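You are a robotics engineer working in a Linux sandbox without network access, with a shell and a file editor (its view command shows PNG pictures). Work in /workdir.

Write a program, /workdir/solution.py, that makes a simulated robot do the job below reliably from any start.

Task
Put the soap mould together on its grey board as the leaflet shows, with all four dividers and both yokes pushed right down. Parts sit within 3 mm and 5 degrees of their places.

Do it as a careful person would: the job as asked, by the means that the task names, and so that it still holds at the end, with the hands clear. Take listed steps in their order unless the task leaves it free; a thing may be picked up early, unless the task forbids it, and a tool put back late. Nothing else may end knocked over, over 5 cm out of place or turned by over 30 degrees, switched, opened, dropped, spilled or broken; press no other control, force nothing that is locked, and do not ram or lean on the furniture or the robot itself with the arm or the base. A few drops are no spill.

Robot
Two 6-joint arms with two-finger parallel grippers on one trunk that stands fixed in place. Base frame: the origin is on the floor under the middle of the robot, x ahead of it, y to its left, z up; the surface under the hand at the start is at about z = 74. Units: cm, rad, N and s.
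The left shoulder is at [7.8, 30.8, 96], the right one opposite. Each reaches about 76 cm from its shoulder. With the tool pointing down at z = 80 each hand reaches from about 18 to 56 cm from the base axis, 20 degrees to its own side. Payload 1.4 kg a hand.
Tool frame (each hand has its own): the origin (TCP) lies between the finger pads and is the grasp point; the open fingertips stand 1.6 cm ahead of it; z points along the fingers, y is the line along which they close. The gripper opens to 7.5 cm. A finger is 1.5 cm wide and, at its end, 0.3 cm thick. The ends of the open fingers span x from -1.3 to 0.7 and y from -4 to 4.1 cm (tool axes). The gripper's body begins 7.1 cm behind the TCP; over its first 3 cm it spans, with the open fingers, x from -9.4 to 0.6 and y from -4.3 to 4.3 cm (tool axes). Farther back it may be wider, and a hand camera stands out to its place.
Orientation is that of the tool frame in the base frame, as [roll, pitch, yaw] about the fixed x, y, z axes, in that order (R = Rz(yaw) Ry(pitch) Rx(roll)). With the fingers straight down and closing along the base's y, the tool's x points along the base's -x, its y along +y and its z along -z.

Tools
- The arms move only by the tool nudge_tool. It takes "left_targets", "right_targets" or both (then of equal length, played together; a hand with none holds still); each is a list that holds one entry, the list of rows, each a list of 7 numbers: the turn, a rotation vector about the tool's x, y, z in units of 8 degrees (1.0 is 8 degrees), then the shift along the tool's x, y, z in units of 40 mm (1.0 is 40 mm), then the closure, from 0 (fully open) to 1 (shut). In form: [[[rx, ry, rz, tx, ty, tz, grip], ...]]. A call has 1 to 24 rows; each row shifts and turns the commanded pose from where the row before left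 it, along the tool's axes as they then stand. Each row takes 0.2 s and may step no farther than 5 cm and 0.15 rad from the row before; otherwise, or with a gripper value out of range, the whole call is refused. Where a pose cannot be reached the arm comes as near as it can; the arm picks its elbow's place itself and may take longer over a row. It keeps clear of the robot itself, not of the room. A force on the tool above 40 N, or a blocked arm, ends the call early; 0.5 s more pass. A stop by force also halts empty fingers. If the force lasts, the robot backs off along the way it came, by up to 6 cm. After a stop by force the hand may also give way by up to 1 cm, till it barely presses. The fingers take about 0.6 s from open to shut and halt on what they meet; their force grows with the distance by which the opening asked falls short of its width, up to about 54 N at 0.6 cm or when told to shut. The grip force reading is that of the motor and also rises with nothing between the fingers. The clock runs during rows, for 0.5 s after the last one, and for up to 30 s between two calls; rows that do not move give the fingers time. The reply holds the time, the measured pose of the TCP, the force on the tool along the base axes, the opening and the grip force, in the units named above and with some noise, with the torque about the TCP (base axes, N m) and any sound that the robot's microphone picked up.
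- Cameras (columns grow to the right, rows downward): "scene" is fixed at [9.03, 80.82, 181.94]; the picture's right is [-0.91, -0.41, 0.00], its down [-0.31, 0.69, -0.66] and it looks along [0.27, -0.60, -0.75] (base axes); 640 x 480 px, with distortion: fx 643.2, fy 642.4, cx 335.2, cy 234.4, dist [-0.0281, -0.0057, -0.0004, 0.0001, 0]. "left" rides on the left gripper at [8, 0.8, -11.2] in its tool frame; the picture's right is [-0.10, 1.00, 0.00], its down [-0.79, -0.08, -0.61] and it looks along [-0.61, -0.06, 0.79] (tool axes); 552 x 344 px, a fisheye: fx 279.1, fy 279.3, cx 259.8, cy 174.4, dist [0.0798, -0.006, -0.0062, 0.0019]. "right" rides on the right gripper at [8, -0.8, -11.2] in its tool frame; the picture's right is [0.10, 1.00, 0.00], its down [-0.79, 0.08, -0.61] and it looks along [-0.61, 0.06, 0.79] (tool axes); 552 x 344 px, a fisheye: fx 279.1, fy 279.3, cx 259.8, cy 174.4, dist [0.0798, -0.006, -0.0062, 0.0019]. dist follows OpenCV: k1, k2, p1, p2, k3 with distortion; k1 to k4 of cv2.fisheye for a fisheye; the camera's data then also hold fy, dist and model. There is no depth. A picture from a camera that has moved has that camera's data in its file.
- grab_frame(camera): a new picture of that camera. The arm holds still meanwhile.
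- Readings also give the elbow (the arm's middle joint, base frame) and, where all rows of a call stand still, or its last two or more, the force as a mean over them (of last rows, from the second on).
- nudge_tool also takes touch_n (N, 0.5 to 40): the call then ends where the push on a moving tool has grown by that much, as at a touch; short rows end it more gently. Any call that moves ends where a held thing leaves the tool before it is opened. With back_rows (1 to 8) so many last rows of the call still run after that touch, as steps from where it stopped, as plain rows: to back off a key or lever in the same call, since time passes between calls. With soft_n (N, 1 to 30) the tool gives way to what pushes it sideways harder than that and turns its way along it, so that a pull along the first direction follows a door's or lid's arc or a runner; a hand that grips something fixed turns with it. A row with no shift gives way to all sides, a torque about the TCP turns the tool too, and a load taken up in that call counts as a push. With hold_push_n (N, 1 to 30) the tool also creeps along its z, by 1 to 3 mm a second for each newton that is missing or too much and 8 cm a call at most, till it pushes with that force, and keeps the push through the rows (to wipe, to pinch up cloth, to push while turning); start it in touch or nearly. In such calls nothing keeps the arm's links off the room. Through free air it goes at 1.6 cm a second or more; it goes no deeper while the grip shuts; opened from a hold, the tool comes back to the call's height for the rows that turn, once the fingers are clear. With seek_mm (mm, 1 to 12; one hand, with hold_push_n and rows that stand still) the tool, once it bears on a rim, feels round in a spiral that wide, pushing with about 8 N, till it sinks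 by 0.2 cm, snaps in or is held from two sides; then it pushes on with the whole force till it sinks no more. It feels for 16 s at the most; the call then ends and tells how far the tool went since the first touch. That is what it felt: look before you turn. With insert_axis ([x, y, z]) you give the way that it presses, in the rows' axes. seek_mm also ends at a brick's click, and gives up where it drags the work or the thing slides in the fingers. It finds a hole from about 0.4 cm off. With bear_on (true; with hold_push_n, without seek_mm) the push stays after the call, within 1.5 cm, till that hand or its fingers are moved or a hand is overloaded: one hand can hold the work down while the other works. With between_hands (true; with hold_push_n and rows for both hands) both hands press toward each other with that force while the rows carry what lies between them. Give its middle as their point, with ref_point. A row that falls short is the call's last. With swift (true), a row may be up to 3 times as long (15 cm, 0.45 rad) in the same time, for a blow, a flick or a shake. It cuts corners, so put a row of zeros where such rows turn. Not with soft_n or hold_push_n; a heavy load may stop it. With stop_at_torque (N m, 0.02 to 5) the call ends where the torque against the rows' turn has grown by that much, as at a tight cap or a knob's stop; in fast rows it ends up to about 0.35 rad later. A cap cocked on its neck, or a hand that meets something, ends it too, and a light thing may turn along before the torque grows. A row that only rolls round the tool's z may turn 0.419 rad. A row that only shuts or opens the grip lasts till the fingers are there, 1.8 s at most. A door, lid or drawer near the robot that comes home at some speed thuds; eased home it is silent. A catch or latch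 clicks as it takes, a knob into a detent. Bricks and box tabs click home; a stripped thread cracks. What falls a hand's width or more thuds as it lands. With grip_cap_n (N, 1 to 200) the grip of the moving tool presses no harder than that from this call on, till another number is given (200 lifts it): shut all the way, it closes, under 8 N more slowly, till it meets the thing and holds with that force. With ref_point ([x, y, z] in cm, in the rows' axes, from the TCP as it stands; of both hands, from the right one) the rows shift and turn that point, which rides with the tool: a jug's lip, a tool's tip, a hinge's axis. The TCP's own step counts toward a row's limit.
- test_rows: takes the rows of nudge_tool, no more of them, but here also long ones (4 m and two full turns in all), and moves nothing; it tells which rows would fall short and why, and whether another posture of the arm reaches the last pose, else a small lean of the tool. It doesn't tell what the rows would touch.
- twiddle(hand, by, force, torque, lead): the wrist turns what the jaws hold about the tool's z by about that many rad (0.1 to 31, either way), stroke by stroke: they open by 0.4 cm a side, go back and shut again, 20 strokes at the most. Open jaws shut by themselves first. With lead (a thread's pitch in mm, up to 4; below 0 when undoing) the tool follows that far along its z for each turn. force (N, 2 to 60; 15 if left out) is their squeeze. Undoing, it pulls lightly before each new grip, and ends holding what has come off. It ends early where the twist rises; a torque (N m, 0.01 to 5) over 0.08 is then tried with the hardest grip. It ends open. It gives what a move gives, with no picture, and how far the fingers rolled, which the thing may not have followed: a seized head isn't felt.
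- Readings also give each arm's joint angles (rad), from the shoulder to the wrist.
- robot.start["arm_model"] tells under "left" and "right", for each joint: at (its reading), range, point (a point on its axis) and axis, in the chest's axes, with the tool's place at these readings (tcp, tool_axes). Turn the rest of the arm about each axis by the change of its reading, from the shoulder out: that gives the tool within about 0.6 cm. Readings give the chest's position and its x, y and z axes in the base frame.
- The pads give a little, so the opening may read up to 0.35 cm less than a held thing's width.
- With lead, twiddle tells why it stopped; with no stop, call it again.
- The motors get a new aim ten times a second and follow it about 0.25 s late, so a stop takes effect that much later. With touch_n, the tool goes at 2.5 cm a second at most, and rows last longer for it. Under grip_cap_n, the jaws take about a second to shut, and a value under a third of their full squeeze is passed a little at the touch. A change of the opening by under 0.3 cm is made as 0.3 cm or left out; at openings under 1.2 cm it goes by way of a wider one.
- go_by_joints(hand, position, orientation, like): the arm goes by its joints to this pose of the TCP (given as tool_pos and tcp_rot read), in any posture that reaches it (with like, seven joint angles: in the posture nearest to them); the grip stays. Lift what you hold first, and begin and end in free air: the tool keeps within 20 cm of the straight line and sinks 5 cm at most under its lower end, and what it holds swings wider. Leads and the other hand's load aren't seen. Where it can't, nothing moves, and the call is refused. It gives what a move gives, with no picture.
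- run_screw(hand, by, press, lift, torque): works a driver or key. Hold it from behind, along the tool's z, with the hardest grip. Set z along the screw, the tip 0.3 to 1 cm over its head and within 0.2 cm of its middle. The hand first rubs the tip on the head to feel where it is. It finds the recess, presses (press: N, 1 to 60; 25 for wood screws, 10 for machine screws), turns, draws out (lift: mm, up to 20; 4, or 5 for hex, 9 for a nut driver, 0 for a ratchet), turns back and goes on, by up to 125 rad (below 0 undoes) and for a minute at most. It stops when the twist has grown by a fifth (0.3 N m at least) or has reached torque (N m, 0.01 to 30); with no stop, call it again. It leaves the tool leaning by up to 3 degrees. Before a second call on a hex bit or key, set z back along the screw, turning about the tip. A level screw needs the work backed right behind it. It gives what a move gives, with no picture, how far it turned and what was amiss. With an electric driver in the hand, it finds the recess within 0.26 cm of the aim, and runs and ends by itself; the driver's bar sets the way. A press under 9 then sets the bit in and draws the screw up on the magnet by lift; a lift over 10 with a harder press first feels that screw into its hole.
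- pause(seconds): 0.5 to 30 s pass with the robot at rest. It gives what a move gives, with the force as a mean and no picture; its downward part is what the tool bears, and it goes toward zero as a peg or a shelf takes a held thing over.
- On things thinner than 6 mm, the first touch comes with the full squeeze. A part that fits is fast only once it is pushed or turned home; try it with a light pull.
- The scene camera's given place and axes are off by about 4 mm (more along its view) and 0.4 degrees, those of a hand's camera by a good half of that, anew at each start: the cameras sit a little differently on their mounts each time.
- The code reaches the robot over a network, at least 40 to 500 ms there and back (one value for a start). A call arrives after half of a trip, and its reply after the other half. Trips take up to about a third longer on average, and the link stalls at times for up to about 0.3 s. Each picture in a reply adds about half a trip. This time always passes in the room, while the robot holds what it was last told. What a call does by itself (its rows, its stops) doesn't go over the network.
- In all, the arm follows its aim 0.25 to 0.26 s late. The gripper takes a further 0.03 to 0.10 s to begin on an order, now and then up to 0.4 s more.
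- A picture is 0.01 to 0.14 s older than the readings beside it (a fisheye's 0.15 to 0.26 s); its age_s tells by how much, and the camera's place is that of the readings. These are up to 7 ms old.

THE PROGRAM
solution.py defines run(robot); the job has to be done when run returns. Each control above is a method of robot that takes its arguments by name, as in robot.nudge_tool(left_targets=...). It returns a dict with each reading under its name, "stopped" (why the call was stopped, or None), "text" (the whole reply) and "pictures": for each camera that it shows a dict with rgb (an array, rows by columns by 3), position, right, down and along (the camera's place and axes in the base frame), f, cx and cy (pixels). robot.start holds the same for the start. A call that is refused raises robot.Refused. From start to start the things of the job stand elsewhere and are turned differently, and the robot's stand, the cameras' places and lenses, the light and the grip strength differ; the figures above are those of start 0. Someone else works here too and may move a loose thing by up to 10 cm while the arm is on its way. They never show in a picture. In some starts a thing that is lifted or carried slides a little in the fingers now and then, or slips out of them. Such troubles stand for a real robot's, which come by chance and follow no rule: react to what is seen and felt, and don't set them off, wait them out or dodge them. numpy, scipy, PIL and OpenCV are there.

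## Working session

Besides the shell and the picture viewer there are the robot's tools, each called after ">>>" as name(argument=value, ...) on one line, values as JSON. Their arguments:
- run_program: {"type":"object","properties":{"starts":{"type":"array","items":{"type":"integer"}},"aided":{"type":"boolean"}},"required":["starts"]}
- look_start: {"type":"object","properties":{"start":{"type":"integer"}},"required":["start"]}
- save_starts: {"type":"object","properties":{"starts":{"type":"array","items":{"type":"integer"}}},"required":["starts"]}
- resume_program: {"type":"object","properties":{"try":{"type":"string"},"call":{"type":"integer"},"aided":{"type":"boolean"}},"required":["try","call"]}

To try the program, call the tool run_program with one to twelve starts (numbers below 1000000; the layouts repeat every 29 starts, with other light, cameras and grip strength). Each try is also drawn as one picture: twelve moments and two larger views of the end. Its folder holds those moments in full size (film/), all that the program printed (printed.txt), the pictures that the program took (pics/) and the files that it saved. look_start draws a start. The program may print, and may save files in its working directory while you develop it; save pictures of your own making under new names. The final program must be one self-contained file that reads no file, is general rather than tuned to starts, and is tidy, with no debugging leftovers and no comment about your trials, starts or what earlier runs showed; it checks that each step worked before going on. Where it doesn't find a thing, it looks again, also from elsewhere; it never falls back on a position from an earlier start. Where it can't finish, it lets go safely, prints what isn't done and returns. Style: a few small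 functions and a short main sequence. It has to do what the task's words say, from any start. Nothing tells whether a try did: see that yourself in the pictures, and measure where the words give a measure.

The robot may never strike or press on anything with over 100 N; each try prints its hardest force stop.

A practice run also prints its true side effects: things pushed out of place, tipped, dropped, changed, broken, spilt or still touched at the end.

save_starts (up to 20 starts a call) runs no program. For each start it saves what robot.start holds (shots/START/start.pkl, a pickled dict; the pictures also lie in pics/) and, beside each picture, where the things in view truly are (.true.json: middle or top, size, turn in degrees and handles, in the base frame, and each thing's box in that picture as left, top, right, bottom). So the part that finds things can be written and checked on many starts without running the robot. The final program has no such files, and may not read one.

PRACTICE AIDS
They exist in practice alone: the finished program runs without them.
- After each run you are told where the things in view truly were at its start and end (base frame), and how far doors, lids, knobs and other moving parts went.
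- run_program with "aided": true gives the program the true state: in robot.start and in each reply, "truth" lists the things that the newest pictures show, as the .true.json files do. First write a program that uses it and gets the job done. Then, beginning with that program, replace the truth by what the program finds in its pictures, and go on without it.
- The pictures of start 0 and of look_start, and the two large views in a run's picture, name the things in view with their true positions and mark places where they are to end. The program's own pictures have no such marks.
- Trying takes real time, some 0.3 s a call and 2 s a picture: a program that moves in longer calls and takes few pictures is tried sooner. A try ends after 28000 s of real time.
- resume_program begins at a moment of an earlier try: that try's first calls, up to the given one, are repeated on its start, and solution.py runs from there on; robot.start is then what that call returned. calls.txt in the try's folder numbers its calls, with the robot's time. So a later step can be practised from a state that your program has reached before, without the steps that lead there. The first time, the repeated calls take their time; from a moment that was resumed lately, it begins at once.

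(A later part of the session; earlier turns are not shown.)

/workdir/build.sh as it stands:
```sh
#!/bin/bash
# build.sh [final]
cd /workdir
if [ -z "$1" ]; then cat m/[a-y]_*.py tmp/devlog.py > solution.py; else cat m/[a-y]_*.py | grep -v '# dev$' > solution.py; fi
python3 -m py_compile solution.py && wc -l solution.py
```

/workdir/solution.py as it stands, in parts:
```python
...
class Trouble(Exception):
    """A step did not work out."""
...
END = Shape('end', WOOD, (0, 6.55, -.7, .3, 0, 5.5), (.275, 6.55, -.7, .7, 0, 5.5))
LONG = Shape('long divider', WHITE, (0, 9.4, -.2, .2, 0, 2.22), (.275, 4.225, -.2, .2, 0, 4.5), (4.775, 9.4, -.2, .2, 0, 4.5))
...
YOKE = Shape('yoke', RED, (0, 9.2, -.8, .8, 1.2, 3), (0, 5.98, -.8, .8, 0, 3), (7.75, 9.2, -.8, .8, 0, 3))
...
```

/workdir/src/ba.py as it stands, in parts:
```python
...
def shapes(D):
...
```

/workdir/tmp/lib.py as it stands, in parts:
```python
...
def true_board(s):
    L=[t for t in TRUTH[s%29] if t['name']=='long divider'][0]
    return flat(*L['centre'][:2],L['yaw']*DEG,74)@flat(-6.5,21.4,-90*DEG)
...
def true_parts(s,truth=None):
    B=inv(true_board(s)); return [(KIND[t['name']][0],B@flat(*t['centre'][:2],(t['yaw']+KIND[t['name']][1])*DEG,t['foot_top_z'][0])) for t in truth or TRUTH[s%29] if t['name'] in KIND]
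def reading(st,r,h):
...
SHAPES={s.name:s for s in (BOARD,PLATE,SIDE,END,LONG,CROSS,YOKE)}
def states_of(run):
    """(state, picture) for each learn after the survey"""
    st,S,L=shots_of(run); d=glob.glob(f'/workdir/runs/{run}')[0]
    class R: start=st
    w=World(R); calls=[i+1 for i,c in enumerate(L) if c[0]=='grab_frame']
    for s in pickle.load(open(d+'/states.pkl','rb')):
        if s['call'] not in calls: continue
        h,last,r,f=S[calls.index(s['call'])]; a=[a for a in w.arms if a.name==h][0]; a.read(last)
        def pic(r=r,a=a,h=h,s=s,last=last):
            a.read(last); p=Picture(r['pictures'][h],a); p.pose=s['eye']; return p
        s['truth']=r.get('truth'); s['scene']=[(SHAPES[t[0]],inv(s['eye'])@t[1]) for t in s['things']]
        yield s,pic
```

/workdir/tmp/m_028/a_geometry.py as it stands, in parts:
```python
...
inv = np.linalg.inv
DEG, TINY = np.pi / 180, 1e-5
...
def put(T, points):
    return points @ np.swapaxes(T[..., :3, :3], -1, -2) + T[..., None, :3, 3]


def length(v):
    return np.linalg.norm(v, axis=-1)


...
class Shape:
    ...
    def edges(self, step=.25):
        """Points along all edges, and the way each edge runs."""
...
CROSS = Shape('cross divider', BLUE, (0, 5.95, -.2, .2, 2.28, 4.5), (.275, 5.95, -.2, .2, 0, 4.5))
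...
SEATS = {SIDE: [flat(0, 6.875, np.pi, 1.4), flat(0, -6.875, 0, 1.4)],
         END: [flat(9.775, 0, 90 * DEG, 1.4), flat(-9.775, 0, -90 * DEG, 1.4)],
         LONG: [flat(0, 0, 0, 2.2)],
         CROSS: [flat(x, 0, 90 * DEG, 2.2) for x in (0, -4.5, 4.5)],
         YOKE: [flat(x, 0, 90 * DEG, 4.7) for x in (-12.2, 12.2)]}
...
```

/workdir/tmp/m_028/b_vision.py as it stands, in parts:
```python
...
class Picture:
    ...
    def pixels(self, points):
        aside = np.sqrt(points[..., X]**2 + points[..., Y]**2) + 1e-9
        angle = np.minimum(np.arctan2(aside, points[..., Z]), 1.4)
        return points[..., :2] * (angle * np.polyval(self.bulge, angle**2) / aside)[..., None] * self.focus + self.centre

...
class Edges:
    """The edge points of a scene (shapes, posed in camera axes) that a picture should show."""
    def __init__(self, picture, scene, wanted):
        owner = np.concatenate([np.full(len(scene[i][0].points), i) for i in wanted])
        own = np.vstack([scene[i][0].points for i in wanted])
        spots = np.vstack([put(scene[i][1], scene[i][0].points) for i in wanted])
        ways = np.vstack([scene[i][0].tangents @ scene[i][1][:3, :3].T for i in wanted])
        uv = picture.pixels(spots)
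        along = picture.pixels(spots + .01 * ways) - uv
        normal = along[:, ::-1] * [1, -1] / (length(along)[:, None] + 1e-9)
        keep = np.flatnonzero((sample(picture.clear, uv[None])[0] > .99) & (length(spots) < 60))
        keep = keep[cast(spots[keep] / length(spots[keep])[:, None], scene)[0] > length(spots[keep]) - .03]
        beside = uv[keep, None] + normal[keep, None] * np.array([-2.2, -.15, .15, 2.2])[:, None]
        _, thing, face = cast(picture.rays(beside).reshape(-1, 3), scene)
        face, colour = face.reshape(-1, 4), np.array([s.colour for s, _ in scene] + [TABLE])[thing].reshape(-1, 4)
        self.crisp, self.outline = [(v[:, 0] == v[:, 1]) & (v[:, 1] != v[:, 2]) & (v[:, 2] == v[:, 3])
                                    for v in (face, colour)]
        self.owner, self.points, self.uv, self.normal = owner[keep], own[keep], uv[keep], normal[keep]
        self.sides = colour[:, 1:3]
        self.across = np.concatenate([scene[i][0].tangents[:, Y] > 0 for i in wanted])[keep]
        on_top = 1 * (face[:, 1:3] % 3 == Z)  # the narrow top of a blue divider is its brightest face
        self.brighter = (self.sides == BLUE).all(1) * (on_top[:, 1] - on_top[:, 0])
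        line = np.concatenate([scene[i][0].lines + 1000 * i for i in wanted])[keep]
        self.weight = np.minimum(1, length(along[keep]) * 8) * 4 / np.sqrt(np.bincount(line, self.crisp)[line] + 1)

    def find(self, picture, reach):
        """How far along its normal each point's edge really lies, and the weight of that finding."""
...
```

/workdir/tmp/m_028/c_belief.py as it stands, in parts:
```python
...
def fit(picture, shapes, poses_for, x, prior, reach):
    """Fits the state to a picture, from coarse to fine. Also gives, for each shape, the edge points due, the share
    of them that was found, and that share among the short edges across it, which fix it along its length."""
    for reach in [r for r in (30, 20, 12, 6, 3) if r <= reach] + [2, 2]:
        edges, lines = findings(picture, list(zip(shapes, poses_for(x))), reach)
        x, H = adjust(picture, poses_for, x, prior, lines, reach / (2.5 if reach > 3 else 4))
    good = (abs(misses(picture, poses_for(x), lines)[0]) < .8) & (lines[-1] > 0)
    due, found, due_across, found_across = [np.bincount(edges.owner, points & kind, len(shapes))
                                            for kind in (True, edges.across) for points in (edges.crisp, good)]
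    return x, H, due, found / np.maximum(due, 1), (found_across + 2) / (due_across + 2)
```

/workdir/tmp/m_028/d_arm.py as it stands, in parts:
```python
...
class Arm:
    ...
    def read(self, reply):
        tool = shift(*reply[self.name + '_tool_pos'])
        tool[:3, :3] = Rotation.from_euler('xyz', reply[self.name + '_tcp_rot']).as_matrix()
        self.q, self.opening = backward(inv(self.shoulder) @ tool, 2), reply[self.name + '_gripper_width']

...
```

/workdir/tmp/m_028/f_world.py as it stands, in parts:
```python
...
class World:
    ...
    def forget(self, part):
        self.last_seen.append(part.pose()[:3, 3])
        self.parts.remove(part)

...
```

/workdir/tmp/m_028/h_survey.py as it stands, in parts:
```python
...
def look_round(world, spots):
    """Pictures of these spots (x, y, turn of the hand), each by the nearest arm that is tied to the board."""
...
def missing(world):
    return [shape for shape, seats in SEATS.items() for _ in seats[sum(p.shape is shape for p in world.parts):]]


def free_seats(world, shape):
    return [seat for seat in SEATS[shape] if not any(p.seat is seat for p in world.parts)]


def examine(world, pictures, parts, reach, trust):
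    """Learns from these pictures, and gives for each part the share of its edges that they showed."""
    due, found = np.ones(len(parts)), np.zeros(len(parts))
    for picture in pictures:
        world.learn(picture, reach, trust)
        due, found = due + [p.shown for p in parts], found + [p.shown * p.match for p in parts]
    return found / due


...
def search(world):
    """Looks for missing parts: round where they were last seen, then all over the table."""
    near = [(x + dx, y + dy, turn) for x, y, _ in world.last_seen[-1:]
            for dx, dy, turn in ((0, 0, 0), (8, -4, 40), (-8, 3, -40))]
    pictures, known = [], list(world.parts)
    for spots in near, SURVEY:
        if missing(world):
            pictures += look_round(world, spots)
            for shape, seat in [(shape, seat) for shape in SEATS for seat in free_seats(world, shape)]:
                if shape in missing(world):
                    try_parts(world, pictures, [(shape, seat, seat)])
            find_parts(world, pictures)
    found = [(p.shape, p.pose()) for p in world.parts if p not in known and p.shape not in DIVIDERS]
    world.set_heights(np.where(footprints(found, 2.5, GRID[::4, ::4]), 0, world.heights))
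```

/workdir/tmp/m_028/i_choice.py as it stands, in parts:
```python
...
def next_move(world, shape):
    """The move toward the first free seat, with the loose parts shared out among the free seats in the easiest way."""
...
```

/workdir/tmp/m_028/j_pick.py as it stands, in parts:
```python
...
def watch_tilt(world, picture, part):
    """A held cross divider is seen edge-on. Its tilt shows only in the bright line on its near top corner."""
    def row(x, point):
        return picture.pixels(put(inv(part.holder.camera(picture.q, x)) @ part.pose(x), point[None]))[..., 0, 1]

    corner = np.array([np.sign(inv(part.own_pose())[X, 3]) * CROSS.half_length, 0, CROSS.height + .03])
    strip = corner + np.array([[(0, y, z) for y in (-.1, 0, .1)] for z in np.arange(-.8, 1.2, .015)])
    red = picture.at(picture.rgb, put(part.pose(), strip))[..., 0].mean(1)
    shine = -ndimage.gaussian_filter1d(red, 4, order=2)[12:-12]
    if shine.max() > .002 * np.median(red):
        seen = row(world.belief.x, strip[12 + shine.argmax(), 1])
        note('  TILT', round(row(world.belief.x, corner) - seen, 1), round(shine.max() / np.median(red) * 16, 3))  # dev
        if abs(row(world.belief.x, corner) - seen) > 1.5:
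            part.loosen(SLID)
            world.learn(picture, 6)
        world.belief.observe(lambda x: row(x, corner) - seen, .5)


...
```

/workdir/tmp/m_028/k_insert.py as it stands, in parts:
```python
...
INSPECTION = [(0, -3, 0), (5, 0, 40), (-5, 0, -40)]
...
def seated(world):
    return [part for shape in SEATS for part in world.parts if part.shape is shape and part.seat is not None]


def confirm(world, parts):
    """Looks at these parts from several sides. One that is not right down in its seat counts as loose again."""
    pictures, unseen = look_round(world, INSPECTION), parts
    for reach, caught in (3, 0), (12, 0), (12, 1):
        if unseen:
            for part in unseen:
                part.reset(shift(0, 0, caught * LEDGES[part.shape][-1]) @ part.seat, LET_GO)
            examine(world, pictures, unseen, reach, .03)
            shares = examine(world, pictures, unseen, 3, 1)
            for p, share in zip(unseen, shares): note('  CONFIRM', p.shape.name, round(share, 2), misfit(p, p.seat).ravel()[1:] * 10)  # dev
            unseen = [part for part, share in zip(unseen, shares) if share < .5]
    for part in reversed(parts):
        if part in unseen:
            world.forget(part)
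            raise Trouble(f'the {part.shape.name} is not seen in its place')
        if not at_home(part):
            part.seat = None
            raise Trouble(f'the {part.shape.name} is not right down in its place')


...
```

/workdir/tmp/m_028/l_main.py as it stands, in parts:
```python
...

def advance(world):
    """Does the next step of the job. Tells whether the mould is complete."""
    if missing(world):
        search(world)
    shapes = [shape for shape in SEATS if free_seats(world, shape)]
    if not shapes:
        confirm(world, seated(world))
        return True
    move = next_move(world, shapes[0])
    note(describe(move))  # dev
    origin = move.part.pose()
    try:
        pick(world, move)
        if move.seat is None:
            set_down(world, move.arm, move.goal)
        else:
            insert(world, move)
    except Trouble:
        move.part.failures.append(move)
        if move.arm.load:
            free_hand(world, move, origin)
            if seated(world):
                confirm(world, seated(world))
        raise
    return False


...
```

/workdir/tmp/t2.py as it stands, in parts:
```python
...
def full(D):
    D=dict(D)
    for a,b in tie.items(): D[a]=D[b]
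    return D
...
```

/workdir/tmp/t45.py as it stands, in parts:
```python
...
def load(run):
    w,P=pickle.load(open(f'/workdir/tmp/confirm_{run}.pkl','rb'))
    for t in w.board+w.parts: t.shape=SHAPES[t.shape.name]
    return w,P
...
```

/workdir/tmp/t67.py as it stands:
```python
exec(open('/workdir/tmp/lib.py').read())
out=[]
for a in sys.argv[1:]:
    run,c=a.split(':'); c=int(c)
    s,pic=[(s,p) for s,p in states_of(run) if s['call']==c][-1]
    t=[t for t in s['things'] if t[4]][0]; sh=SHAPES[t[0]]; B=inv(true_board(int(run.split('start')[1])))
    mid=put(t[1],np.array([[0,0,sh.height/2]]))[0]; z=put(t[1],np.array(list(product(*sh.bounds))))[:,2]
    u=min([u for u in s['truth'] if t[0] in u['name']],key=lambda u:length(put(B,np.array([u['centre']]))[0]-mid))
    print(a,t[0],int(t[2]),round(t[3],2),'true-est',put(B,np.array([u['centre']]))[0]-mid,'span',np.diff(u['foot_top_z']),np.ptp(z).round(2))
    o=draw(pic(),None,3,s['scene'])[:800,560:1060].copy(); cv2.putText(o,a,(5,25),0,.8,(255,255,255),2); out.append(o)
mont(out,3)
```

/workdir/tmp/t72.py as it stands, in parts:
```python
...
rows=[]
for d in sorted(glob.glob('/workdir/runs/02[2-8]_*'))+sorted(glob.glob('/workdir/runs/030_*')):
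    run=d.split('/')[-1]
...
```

```bash
cd /workdir/tmp && cat > t73.py <<'E'
from lib import *
rows=pickle.load(open('cross_rows.pkl','rb')); zs=np.arange(-1.5,3,.015)
def peak(rgb,lo,hi):
    k=(zs>=lo)&(zs<hi); red=rgb[k,0]; sh=-ndimage.gaussian_filter1d(red,4,order=2)[12:-12]
    return zs[k][12+sh.argmax()],sh.max()/np.median(red)*16
tilt=lambda span:np.interp(span,[4.5*np.cos(a)+11.9*np.sin(a) for a in np.arange(0,60)*DEG],np.arange(60))
n=0;weak=[];last=None
for run,c,span,est,err,rgb in rows:
    a=peak(rgb,-.8,1.2); b=peak(rgb,-.8,2.2)
    if a[1]<.032: weak.append((run[-8:],c,round(tilt(span)),round(tilt(est))))
    if abs(a[0]-b[0])>.05:
        n+=1
        if run!=last or n%6==0: print(run,c,'tilt true %.0f est %.0f'%(tilt(span),tilt(est)),np.array(a),np.array(b),err)
        last=run
print(n,len(rows),len(weak)); print(Counter(w[0] for w in weak))
print(np.percentile([peak(r[-1],-.8,1.2)[1] for r in rows],[1,2,5,10,25,50,90]))
bad=Counter((r[0]) for r in rows if abs(tilt(r[2])-tilt(r[3]))>3); print(bad)
E
python3 t73.py | cut -c1-600
```

```text
028_start197 306 tilt true 18 est 0 [0.49 0.03] [1.23 0.16] [ 0.01 -0.04 -1.35]
028_start197 331 tilt true 21 est 0 [0.4  0.02] [1.35 0.12] [ 0.05 -0.1  -1.58]
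028_start197 360 tilt true 20 est 0 [-0.08  0.01] [1.27 0.15] [ 0.06 -0.07 -1.51]
028_start197 387 tilt true 19 est 0 [0.6  0.01] [1.18 0.16] [ 0.03 -0.15 -1.39]
028_start197 415 tilt true 18 est 0 [0.79 0.01] [1.12 0.16] [ 0.09 -0.08 -1.27]
028_start197 488 tilt true 0 est 0 [-0.    0.21] [2.01 0.38] [ 0.03 -0.19  0.07]
30 2510 26
Counter({'start197': 26})
[0.03 0.06 0.08 0.09 0.11 0.13 0.19]
Counter({'024_start135': 71, '023_start100': 69, '028_start197': 30, '023_start101': 13, '022_start89': 11, '022_start30': 7, '025_start100': 7, '022_start62': 5, '027_start161': 3, '022_start61': 2, '022_start69': 2, '025_start101': 2, '026_start135': 2, '027_start169': 2, '028_start179': 2, '028_start182': 2, '025_start132': 1, '025_start135': 1, '026_start132': 1, '028_start184': 1, '028_start200': 1})
```

```bash
cd /workdir && python3 - <<'E'
def sub(f,a,b):
    s=open(f).read(); assert s.count(a)==1,(f,a,s.count(a)); open(f,'w').write(s.replace(a,b))
sub('m/j_pick.py','np.arange(-.8, 1.2, .015)','np.arange(-.8, 1.9, .015)')
sub('m/h_survey.py','''    """Learns from these pictures, and gives for each part the share of its edges that they showed."""
    due, found = np.ones(len(parts)), np.zeros(len(parts))''','''    """Learns from these pictures, and gives for each part the share of its edges that they showed.
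    A part that is hardly in view gets a small share."""
    due, found = np.full(len(parts), 20.), np.zeros(len(parts))''')
sub('m/h_survey.py','''def examine(world''','''def due_shape(world):
    """The first kind of part in the leaflet's order that has a free seat; None if all are taken."""
    return next((shape for shape in SEATS if free_seats(world, shape)), None)


def examine(world''')
sub('m/h_survey.py','''                if shape in missing(world):
''','''                if shape is due_shape(world) and shape in missing(world):
''')
sub('m/l_main.py','''    shapes = [shape for shape in SEATS if free_seats(world, shape)]
    if not shapes:
        confirm(world, seated(world))
        return True
    move = next_move(world, shapes[0])
''','''    if due_shape(world) is None:
        confirm(world, seated(world))
        return True
    move = plan(world)
''')
sub('m/l_main.py','''            if seated(world):
                confirm(world, seated(world))
        raise
    return False''','''            confirm(world, seated(world))
        raise
    return False''')
sub('m/l_main.py','''def advance(world):''','''def plan(world):
    """The next move. Where there is none, all parts are looked at anew."""
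    try:
        return next_move(world, due_shape(world))
    except Trouble:
        confirm(world, seated(world))
        for part in [p for p in world.parts if p.seat is None]:
            world.forget(part)
        raise


def advance(world):''')
sub('m/k_insert.py','pictures, unseen = look_round(world, INSPECTION), parts','pictures, unseen = look_round(world, INSPECTION if parts else []), parts')
E
./build.sh && cd tmp && python3 t70.py | tail -6
```

```text
1564 solution.py
  guess 12 yoke 0.06 [-12.2   -0.     4.62]
  guess 6 yoke 0.07 [-12.2   -0.     4.57]
  guess 3 yoke 0.06 [-12.2   -0.     4.52]
  guess 12 yoke 0.0 [12.2   0.    4.73]
  guess 6 yoke 0.0 [12.22  0.    4.8 ]
  guess 3 yoke 0.29 [12.24  0.    4.95]
```

```bash
cd /workdir && sed -i 's/if share < .5\]/if share < .45]/' m/k_insert.py && grep -n "share < " m/*.py && cd tmp && python3 t67.py 030_start204:54 030_start204:61 030_start204:67 030_start204:76 030_start204:82 030_start204:86
```

```text
m/h_survey.py:97:            if share < .4 and reach == 3:
m/k_insert.py:138:            unseen = [part for part, share in zip(unseen, shares) if share < .45]
030_start204:54 side 80 0.9 true-est [0.21 0.02 0.02] span [7.3] 7.57
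030_start204:61 side 79 0.97 true-est [ 0.24 -0.04 -0.05] span [7.4] 7.38
030_start204:67 side 80 0.49 true-est [ 0.27 -0.09 -0.06] span [7.4] 7.37
030_start204:76 side 80 0.5 true-est [ 0.25 -0.12 -0.07] span [7.6] 7.66
030_start204:82 side 80 0.51 true-est [ 0.22 -0.1  -0.09] span [7.6] 7.61
030_start204:86 side 60 0.45 true-est [0.08 0.07 0.01] span [6.2] 6.19
```

View /workdir/tmp/a.png

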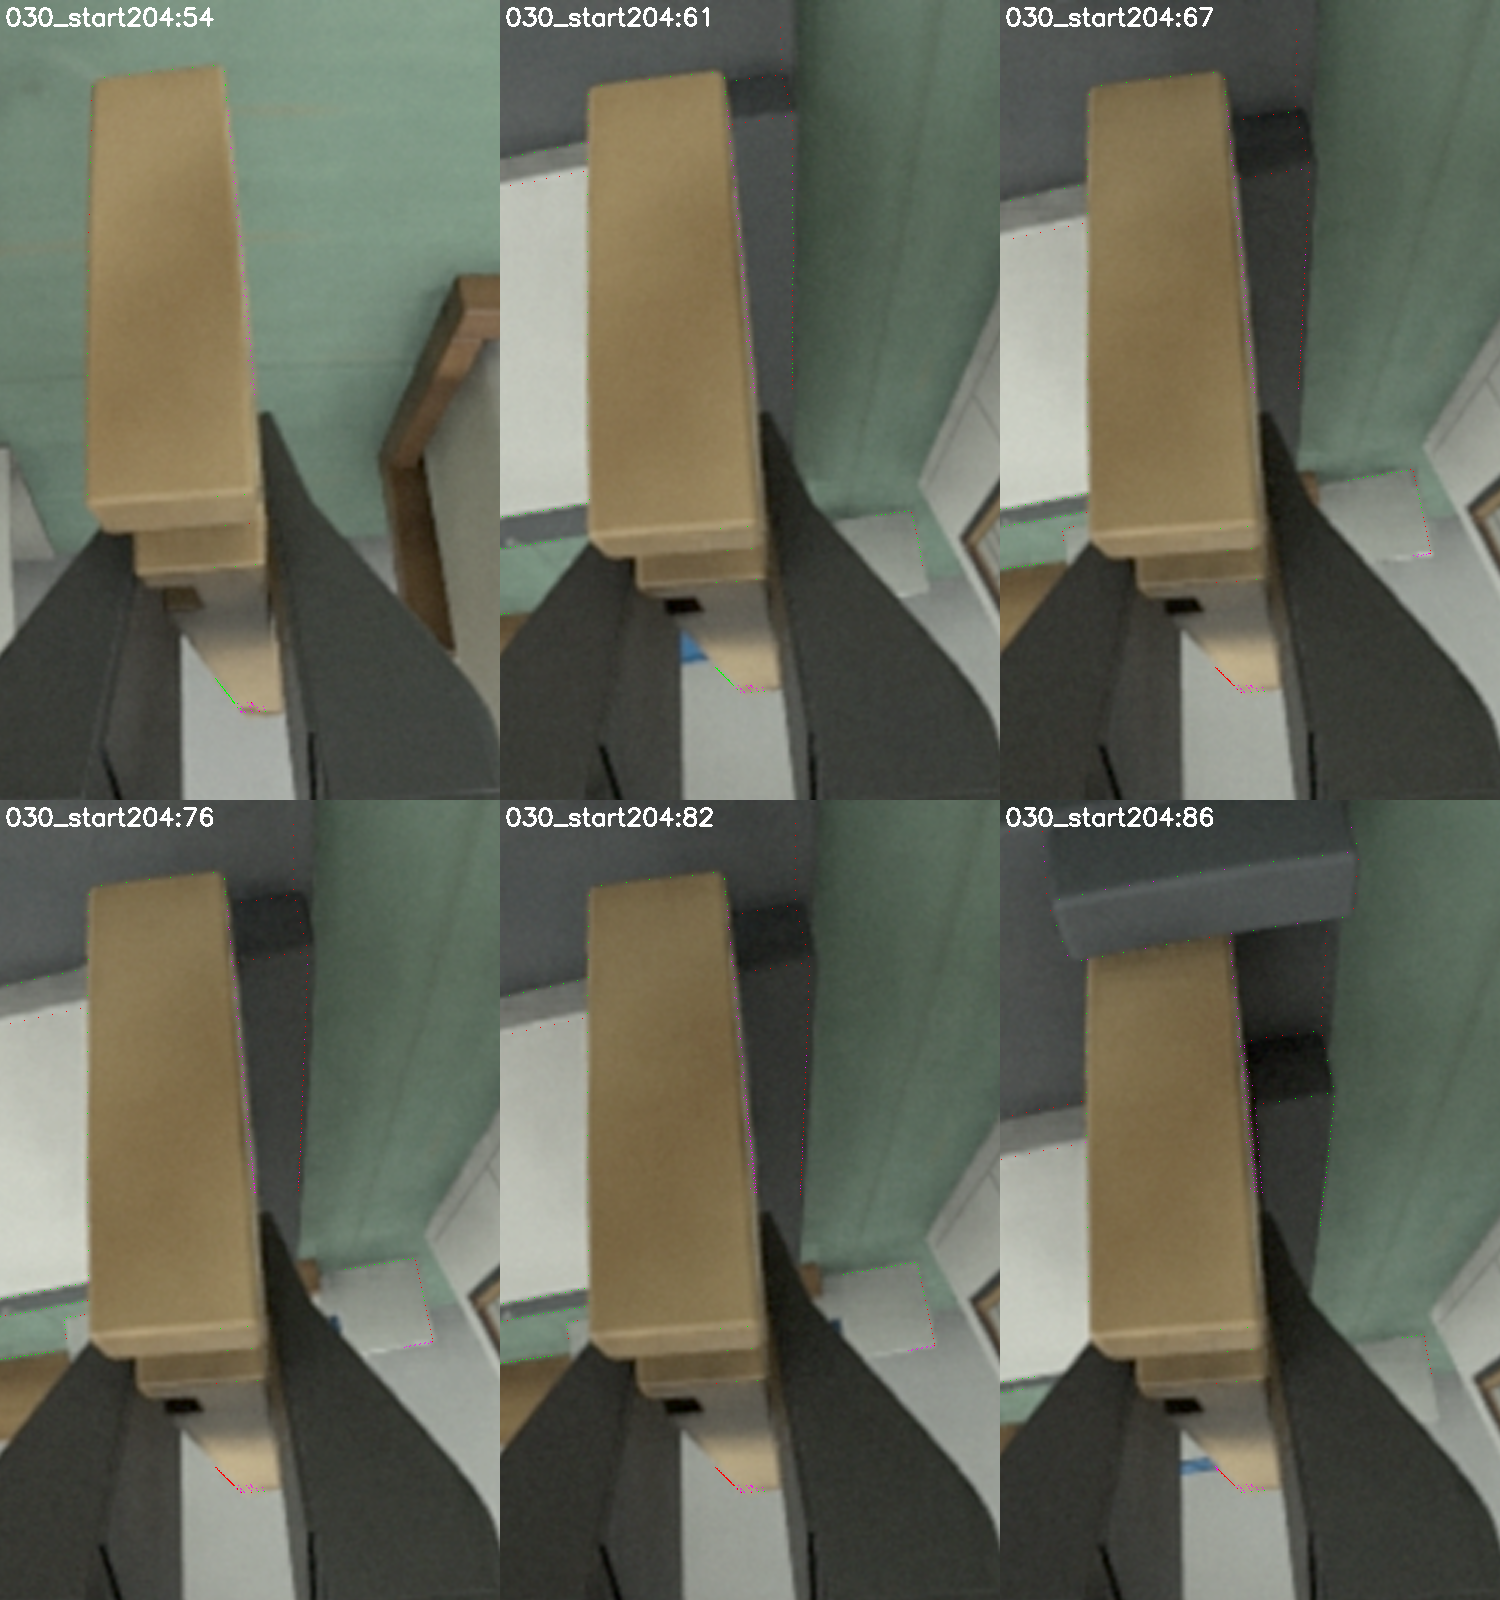

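```bash
cd /workdir/tmp && cat > t74.py <<'E'
from lib import *
import os
rows=[]
for d in sorted(glob.glob('/workdir/runs/02[2-8]_*'))+sorted(glob.glob('/workdir/runs/030_*')):
    run=d.split('/')[-1]
    if not os.path.exists(d+'/states.pkl'): continue
    B=inv(true_board(int(run.split('start')[1]))); A={}
    for s,pic in states_of(run): A.setdefault(s['call'],[]).append((s,pic))
    for c,L in A.items():
      for kind,(s,pic) in [('first',L[0])]+[('last',L[-1])]*(len(L)>1):
        h=[i for i,t in enumerate(s['things']) if t[4]]
        if not h or not s['truth']: continue
        i=h[0]; t=s['things'][i]; sh=SHAPES[t[0]]
        if sh is CROSS: continue
        mid=put(t[1],np.array([[0,0,sh.height/2]]))[0]
        us=[u for u in s['truth'] if t[0] in u['name']]
        if not us: continue
        u=min(us,key=lambda u:length(put(B,np.array([u['centre']]))[0]-mid)); err=length(put(B,np.array([u['centre']]))[0]-mid)
        ds=float(np.diff(u['foot_top_z'])[0])-np.ptp(put(t[1],np.array(list(product(*sh.bounds))))[:,2])
        if t[3]>.72 and err<.5 and abs(ds)<.8: continue
        p=pic(); e=Edges(p,s['scene'],[i]); off,w=e.find(p,2); good=(w>0)&(abs(off)<.8)
        if not e.crisp.any(): continue
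        k=[np.argmin(length(sh.points-q)) for q in e.points]; T=s['scene'][i][1]
        px=length(p.pixels(put(T,e.points+.01*sh.tangents[k]))-p.pixels(put(T,e.points)))*25
        out=[]
        for cap in 1,2,3:
            ww=np.minimum(1,px/cap); out+=[ww@e.crisp,(ww@good)/(ww@e.crisp)]
        rows.append((run,c,kind,t[0],err,ds,t[2],t[3],*out))
pickle.dump(rows,open('match_rows.pkl','wb')); print(len(rows))
E
time python3 t74.py; cat > t75.py <<'E'
from lib import *
R=pickle.load(open('match_rows.pkl','rb'))
for name in 'side','end','long divider','yoke':
    a=np.array([r[4:] for r in R if r[3]==name]); fine=(a[:,0]<.4)&(abs(a[:,1])<.5); bad=(a[:,0]>.8)|(abs(a[:,1])>1.5)
    print(name,len(a),'fine',fine.sum(),'bad',bad.sum())
    for j in 2,4,6,8:
        print('  ',j,'shown med',np.median(a[:,j]).round(),'min',np.percentile(a[:,j],[0,5]),'| fine flagged',[(int(((a[:,j+1]<th)&(a[:,j]>25)&fine).sum())) for th in (.45,.5,.55,.6)],'bad flagged',[int(((a[:,j+1]<th)&(a[:,j]>25)&bad).sum()) for th in (.45,.5,.55,.6)])
E
python3 t75.py
```

```text
861
side 269 fine 111 bad 49
   2 shown med 72.0 min [36. 47.] | fine flagged [11, 17, 24, 34] bad flagged [40, 45, 46, 46]
   4 shown med 60.0 min [20.6  42.38] | fine flagged [1, 3, 11, 24] bad flagged [41, 42, 45, 45]
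   6 shown med 58.0 min [18.3  35.86] | fine flagged [1, 5, 14, 24] bad flagged [35, 41, 43, 46]
   8 shown med 56.0 min [17.53 32.96] | fine flagged [2, 7, 15, 24] bad flagged [33, 38, 44, 46]
end 150 fine 113 bad 15
   2 shown med 48.0 min [13.   19.45] | fine flagged [12, 19, 22, 30] bad flagged [8, 8, 10, 13]
   4 shown med 46.0 min [ 9.9  16.97] | fine flagged [13, 19, 21, 23] bad flagged [9, 10, 12, 14]
   6 shown med 43.0 min [ 9.45 14.71] | fine flagged [12, 18, 21, 24] bad flagged [9, 10, 12, 14]
   8 shown med 40.0 min [ 9.3  14.11] | fine flagged [13, 15, 20, 27] bad flagged [9, 12, 13, 13]
long divider 213 fine 85 bad 90
   2 shown med 70.0 min [44. 52.] | fine flagged [1, 5, 14, 25] bad flagged [41, 63, 82, 85]
   4 shown med 70.0 min [43.  52.6] | fine flagged [1, 5, 13, 24] bad flagged [40, 63, 81, 85]
   6 shown med 67.0 min [43.  52.6] | fine flagged [1, 5, 13, 25] bad flagged [36, 58, 71, 82]
   8 shown med 62.0 min [40.34 50.8 ] | fine flagged [1, 3, 12, 26] bad flagged [31, 45, 61, 69]
yoke 229 fine 139 bad 32
   2 shown med 58.0 min [25.  37.4] | fine flagged [3, 4, 11, 29] bad flagged [14, 22, 29, 31]
   4 shown med 58.0 min [25. 37.] | fine flagged [4, 6, 11, 28] bad flagged [15, 23, 28, 31]
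   6 shown med 53.0 min [22.26 34.43] | fine flagged [3, 4, 9, 27] bad flagged [13, 20, 27, 31]
   8 shown med 49.0 min [18.22 30.91] | fine flagged [2, 5, 14, 29] bad flagged [11, 15, 24, 30]
real	2m22.774s
user	2m12.624s
sys	0m4.836s
```

```bash
cd /workdir && python3 - <<'E'
def sub(f,a,b):
    s=open(f).read(); assert s.count(a)==1,(f,a,s.count(a)); open(f,'w').write(s.replace(a,b))
sub('m/b_vision.py','''        self.weight = np.minimum(1, length(along[keep]) * 8)''','''        self.size = np.minimum(1, length(along[keep]) * 25)  # points that crowd into one pixel count as one
        self.weight = np.minimum(1, length(along[keep]) * 8)''')
sub('m/c_belief.py','np.bincount(edges.owner, points & kind, len(shapes))','np.bincount(edges.owner, edges.size * (points & kind), len(shapes))')
E
cd tmp && python3 - <<'E'
import pickle
R=pickle.load(open('match_rows.pkl','rb'))
last={}
for r in R: last[r[0],r[1]]=r
for r in last.values():
    if r[4]<.4 and abs(r[5])<.5 and r[9]<.47 and r[8]>25: print(r[0],r[1],r[2],r[3],*['%.2f'%v for v in r[4:10]])
E
grep -l "slid too far" ../runs/02[2-8]_*/notes.txt | tr '\n' ' '
```

```text
022_start31 163 first end 0.18 0.15 43.00 0.44 44.58 0.42
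022_start55 354 first yoke 0.14 -0.06 47.00 0.47 47.00 0.47
022_start74 217 first end 0.14 0.23 26.00 0.42 28.00 0.43
023_start106 242 first end 0.20 0.06 75.00 0.41 75.00 0.40
023_start109 469 first yoke 0.18 0.05 39.00 0.54 39.00 0.44
023_start109 475 first yoke 0.15 0.08 40.00 0.38 40.00 0.38
024_start126 113 first end 0.27 -0.07 92.00 0.12 90.57 0.12
024_start126 116 last end 0.28 -0.05 92.00 0.12 90.59 0.12
024_start141 186 first end 0.11 0.04 45.00 0.47 45.00 0.47
025_start100 99 first side 0.31 -0.10 67.00 0.30 39.35 0.42
025_start122 602 first yoke 0.39 0.00 57.00 0.68 48.76 0.23
025_start132 424 first end 0.14 0.08 24.00 0.29 30.00 0.30
025_start132 430 first end 0.15 0.09 24.00 0.38 26.00 0.35
025_start138 162 first end 0.35 -0.01 61.00 0.28 61.00 0.28
025_start138 165 last end 0.35 -0.18 60.00 0.28 60.00 0.28
027_start161 205 first long divider 0.14 0.08 77.00 0.45 77.00 0.45
../runs/022_start89/notes.txt ../runs/024_start126/notes.txt ../runs/025_start138/notes.txt ../runs/026_start100/notes.txt ../runs/026_start132/notes.txt ../runs/027_start145/notes.txt ../runs/027_start151/notes.txt ../runs/027_start169/notes.txt ../runs/028_start192/notes.txt 
```

```bash
cd /workdir && ./build.sh && cat >> solution.py <<'E'

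_next, _once = next_move, []


def next_move(world, shape):
    h = int(abs(_log.start['right_tool_pos'][0]) * 100) % 8
    if h < 4 and shape is (END, LONG, CROSS, YOKE)[h] and not _once:
        _once.append(1)
        raise Trouble('FORCED no way')
    return _next(world, shape)
E
python3 -m py_compile solution.py
```

```text
1565 solution.py
```

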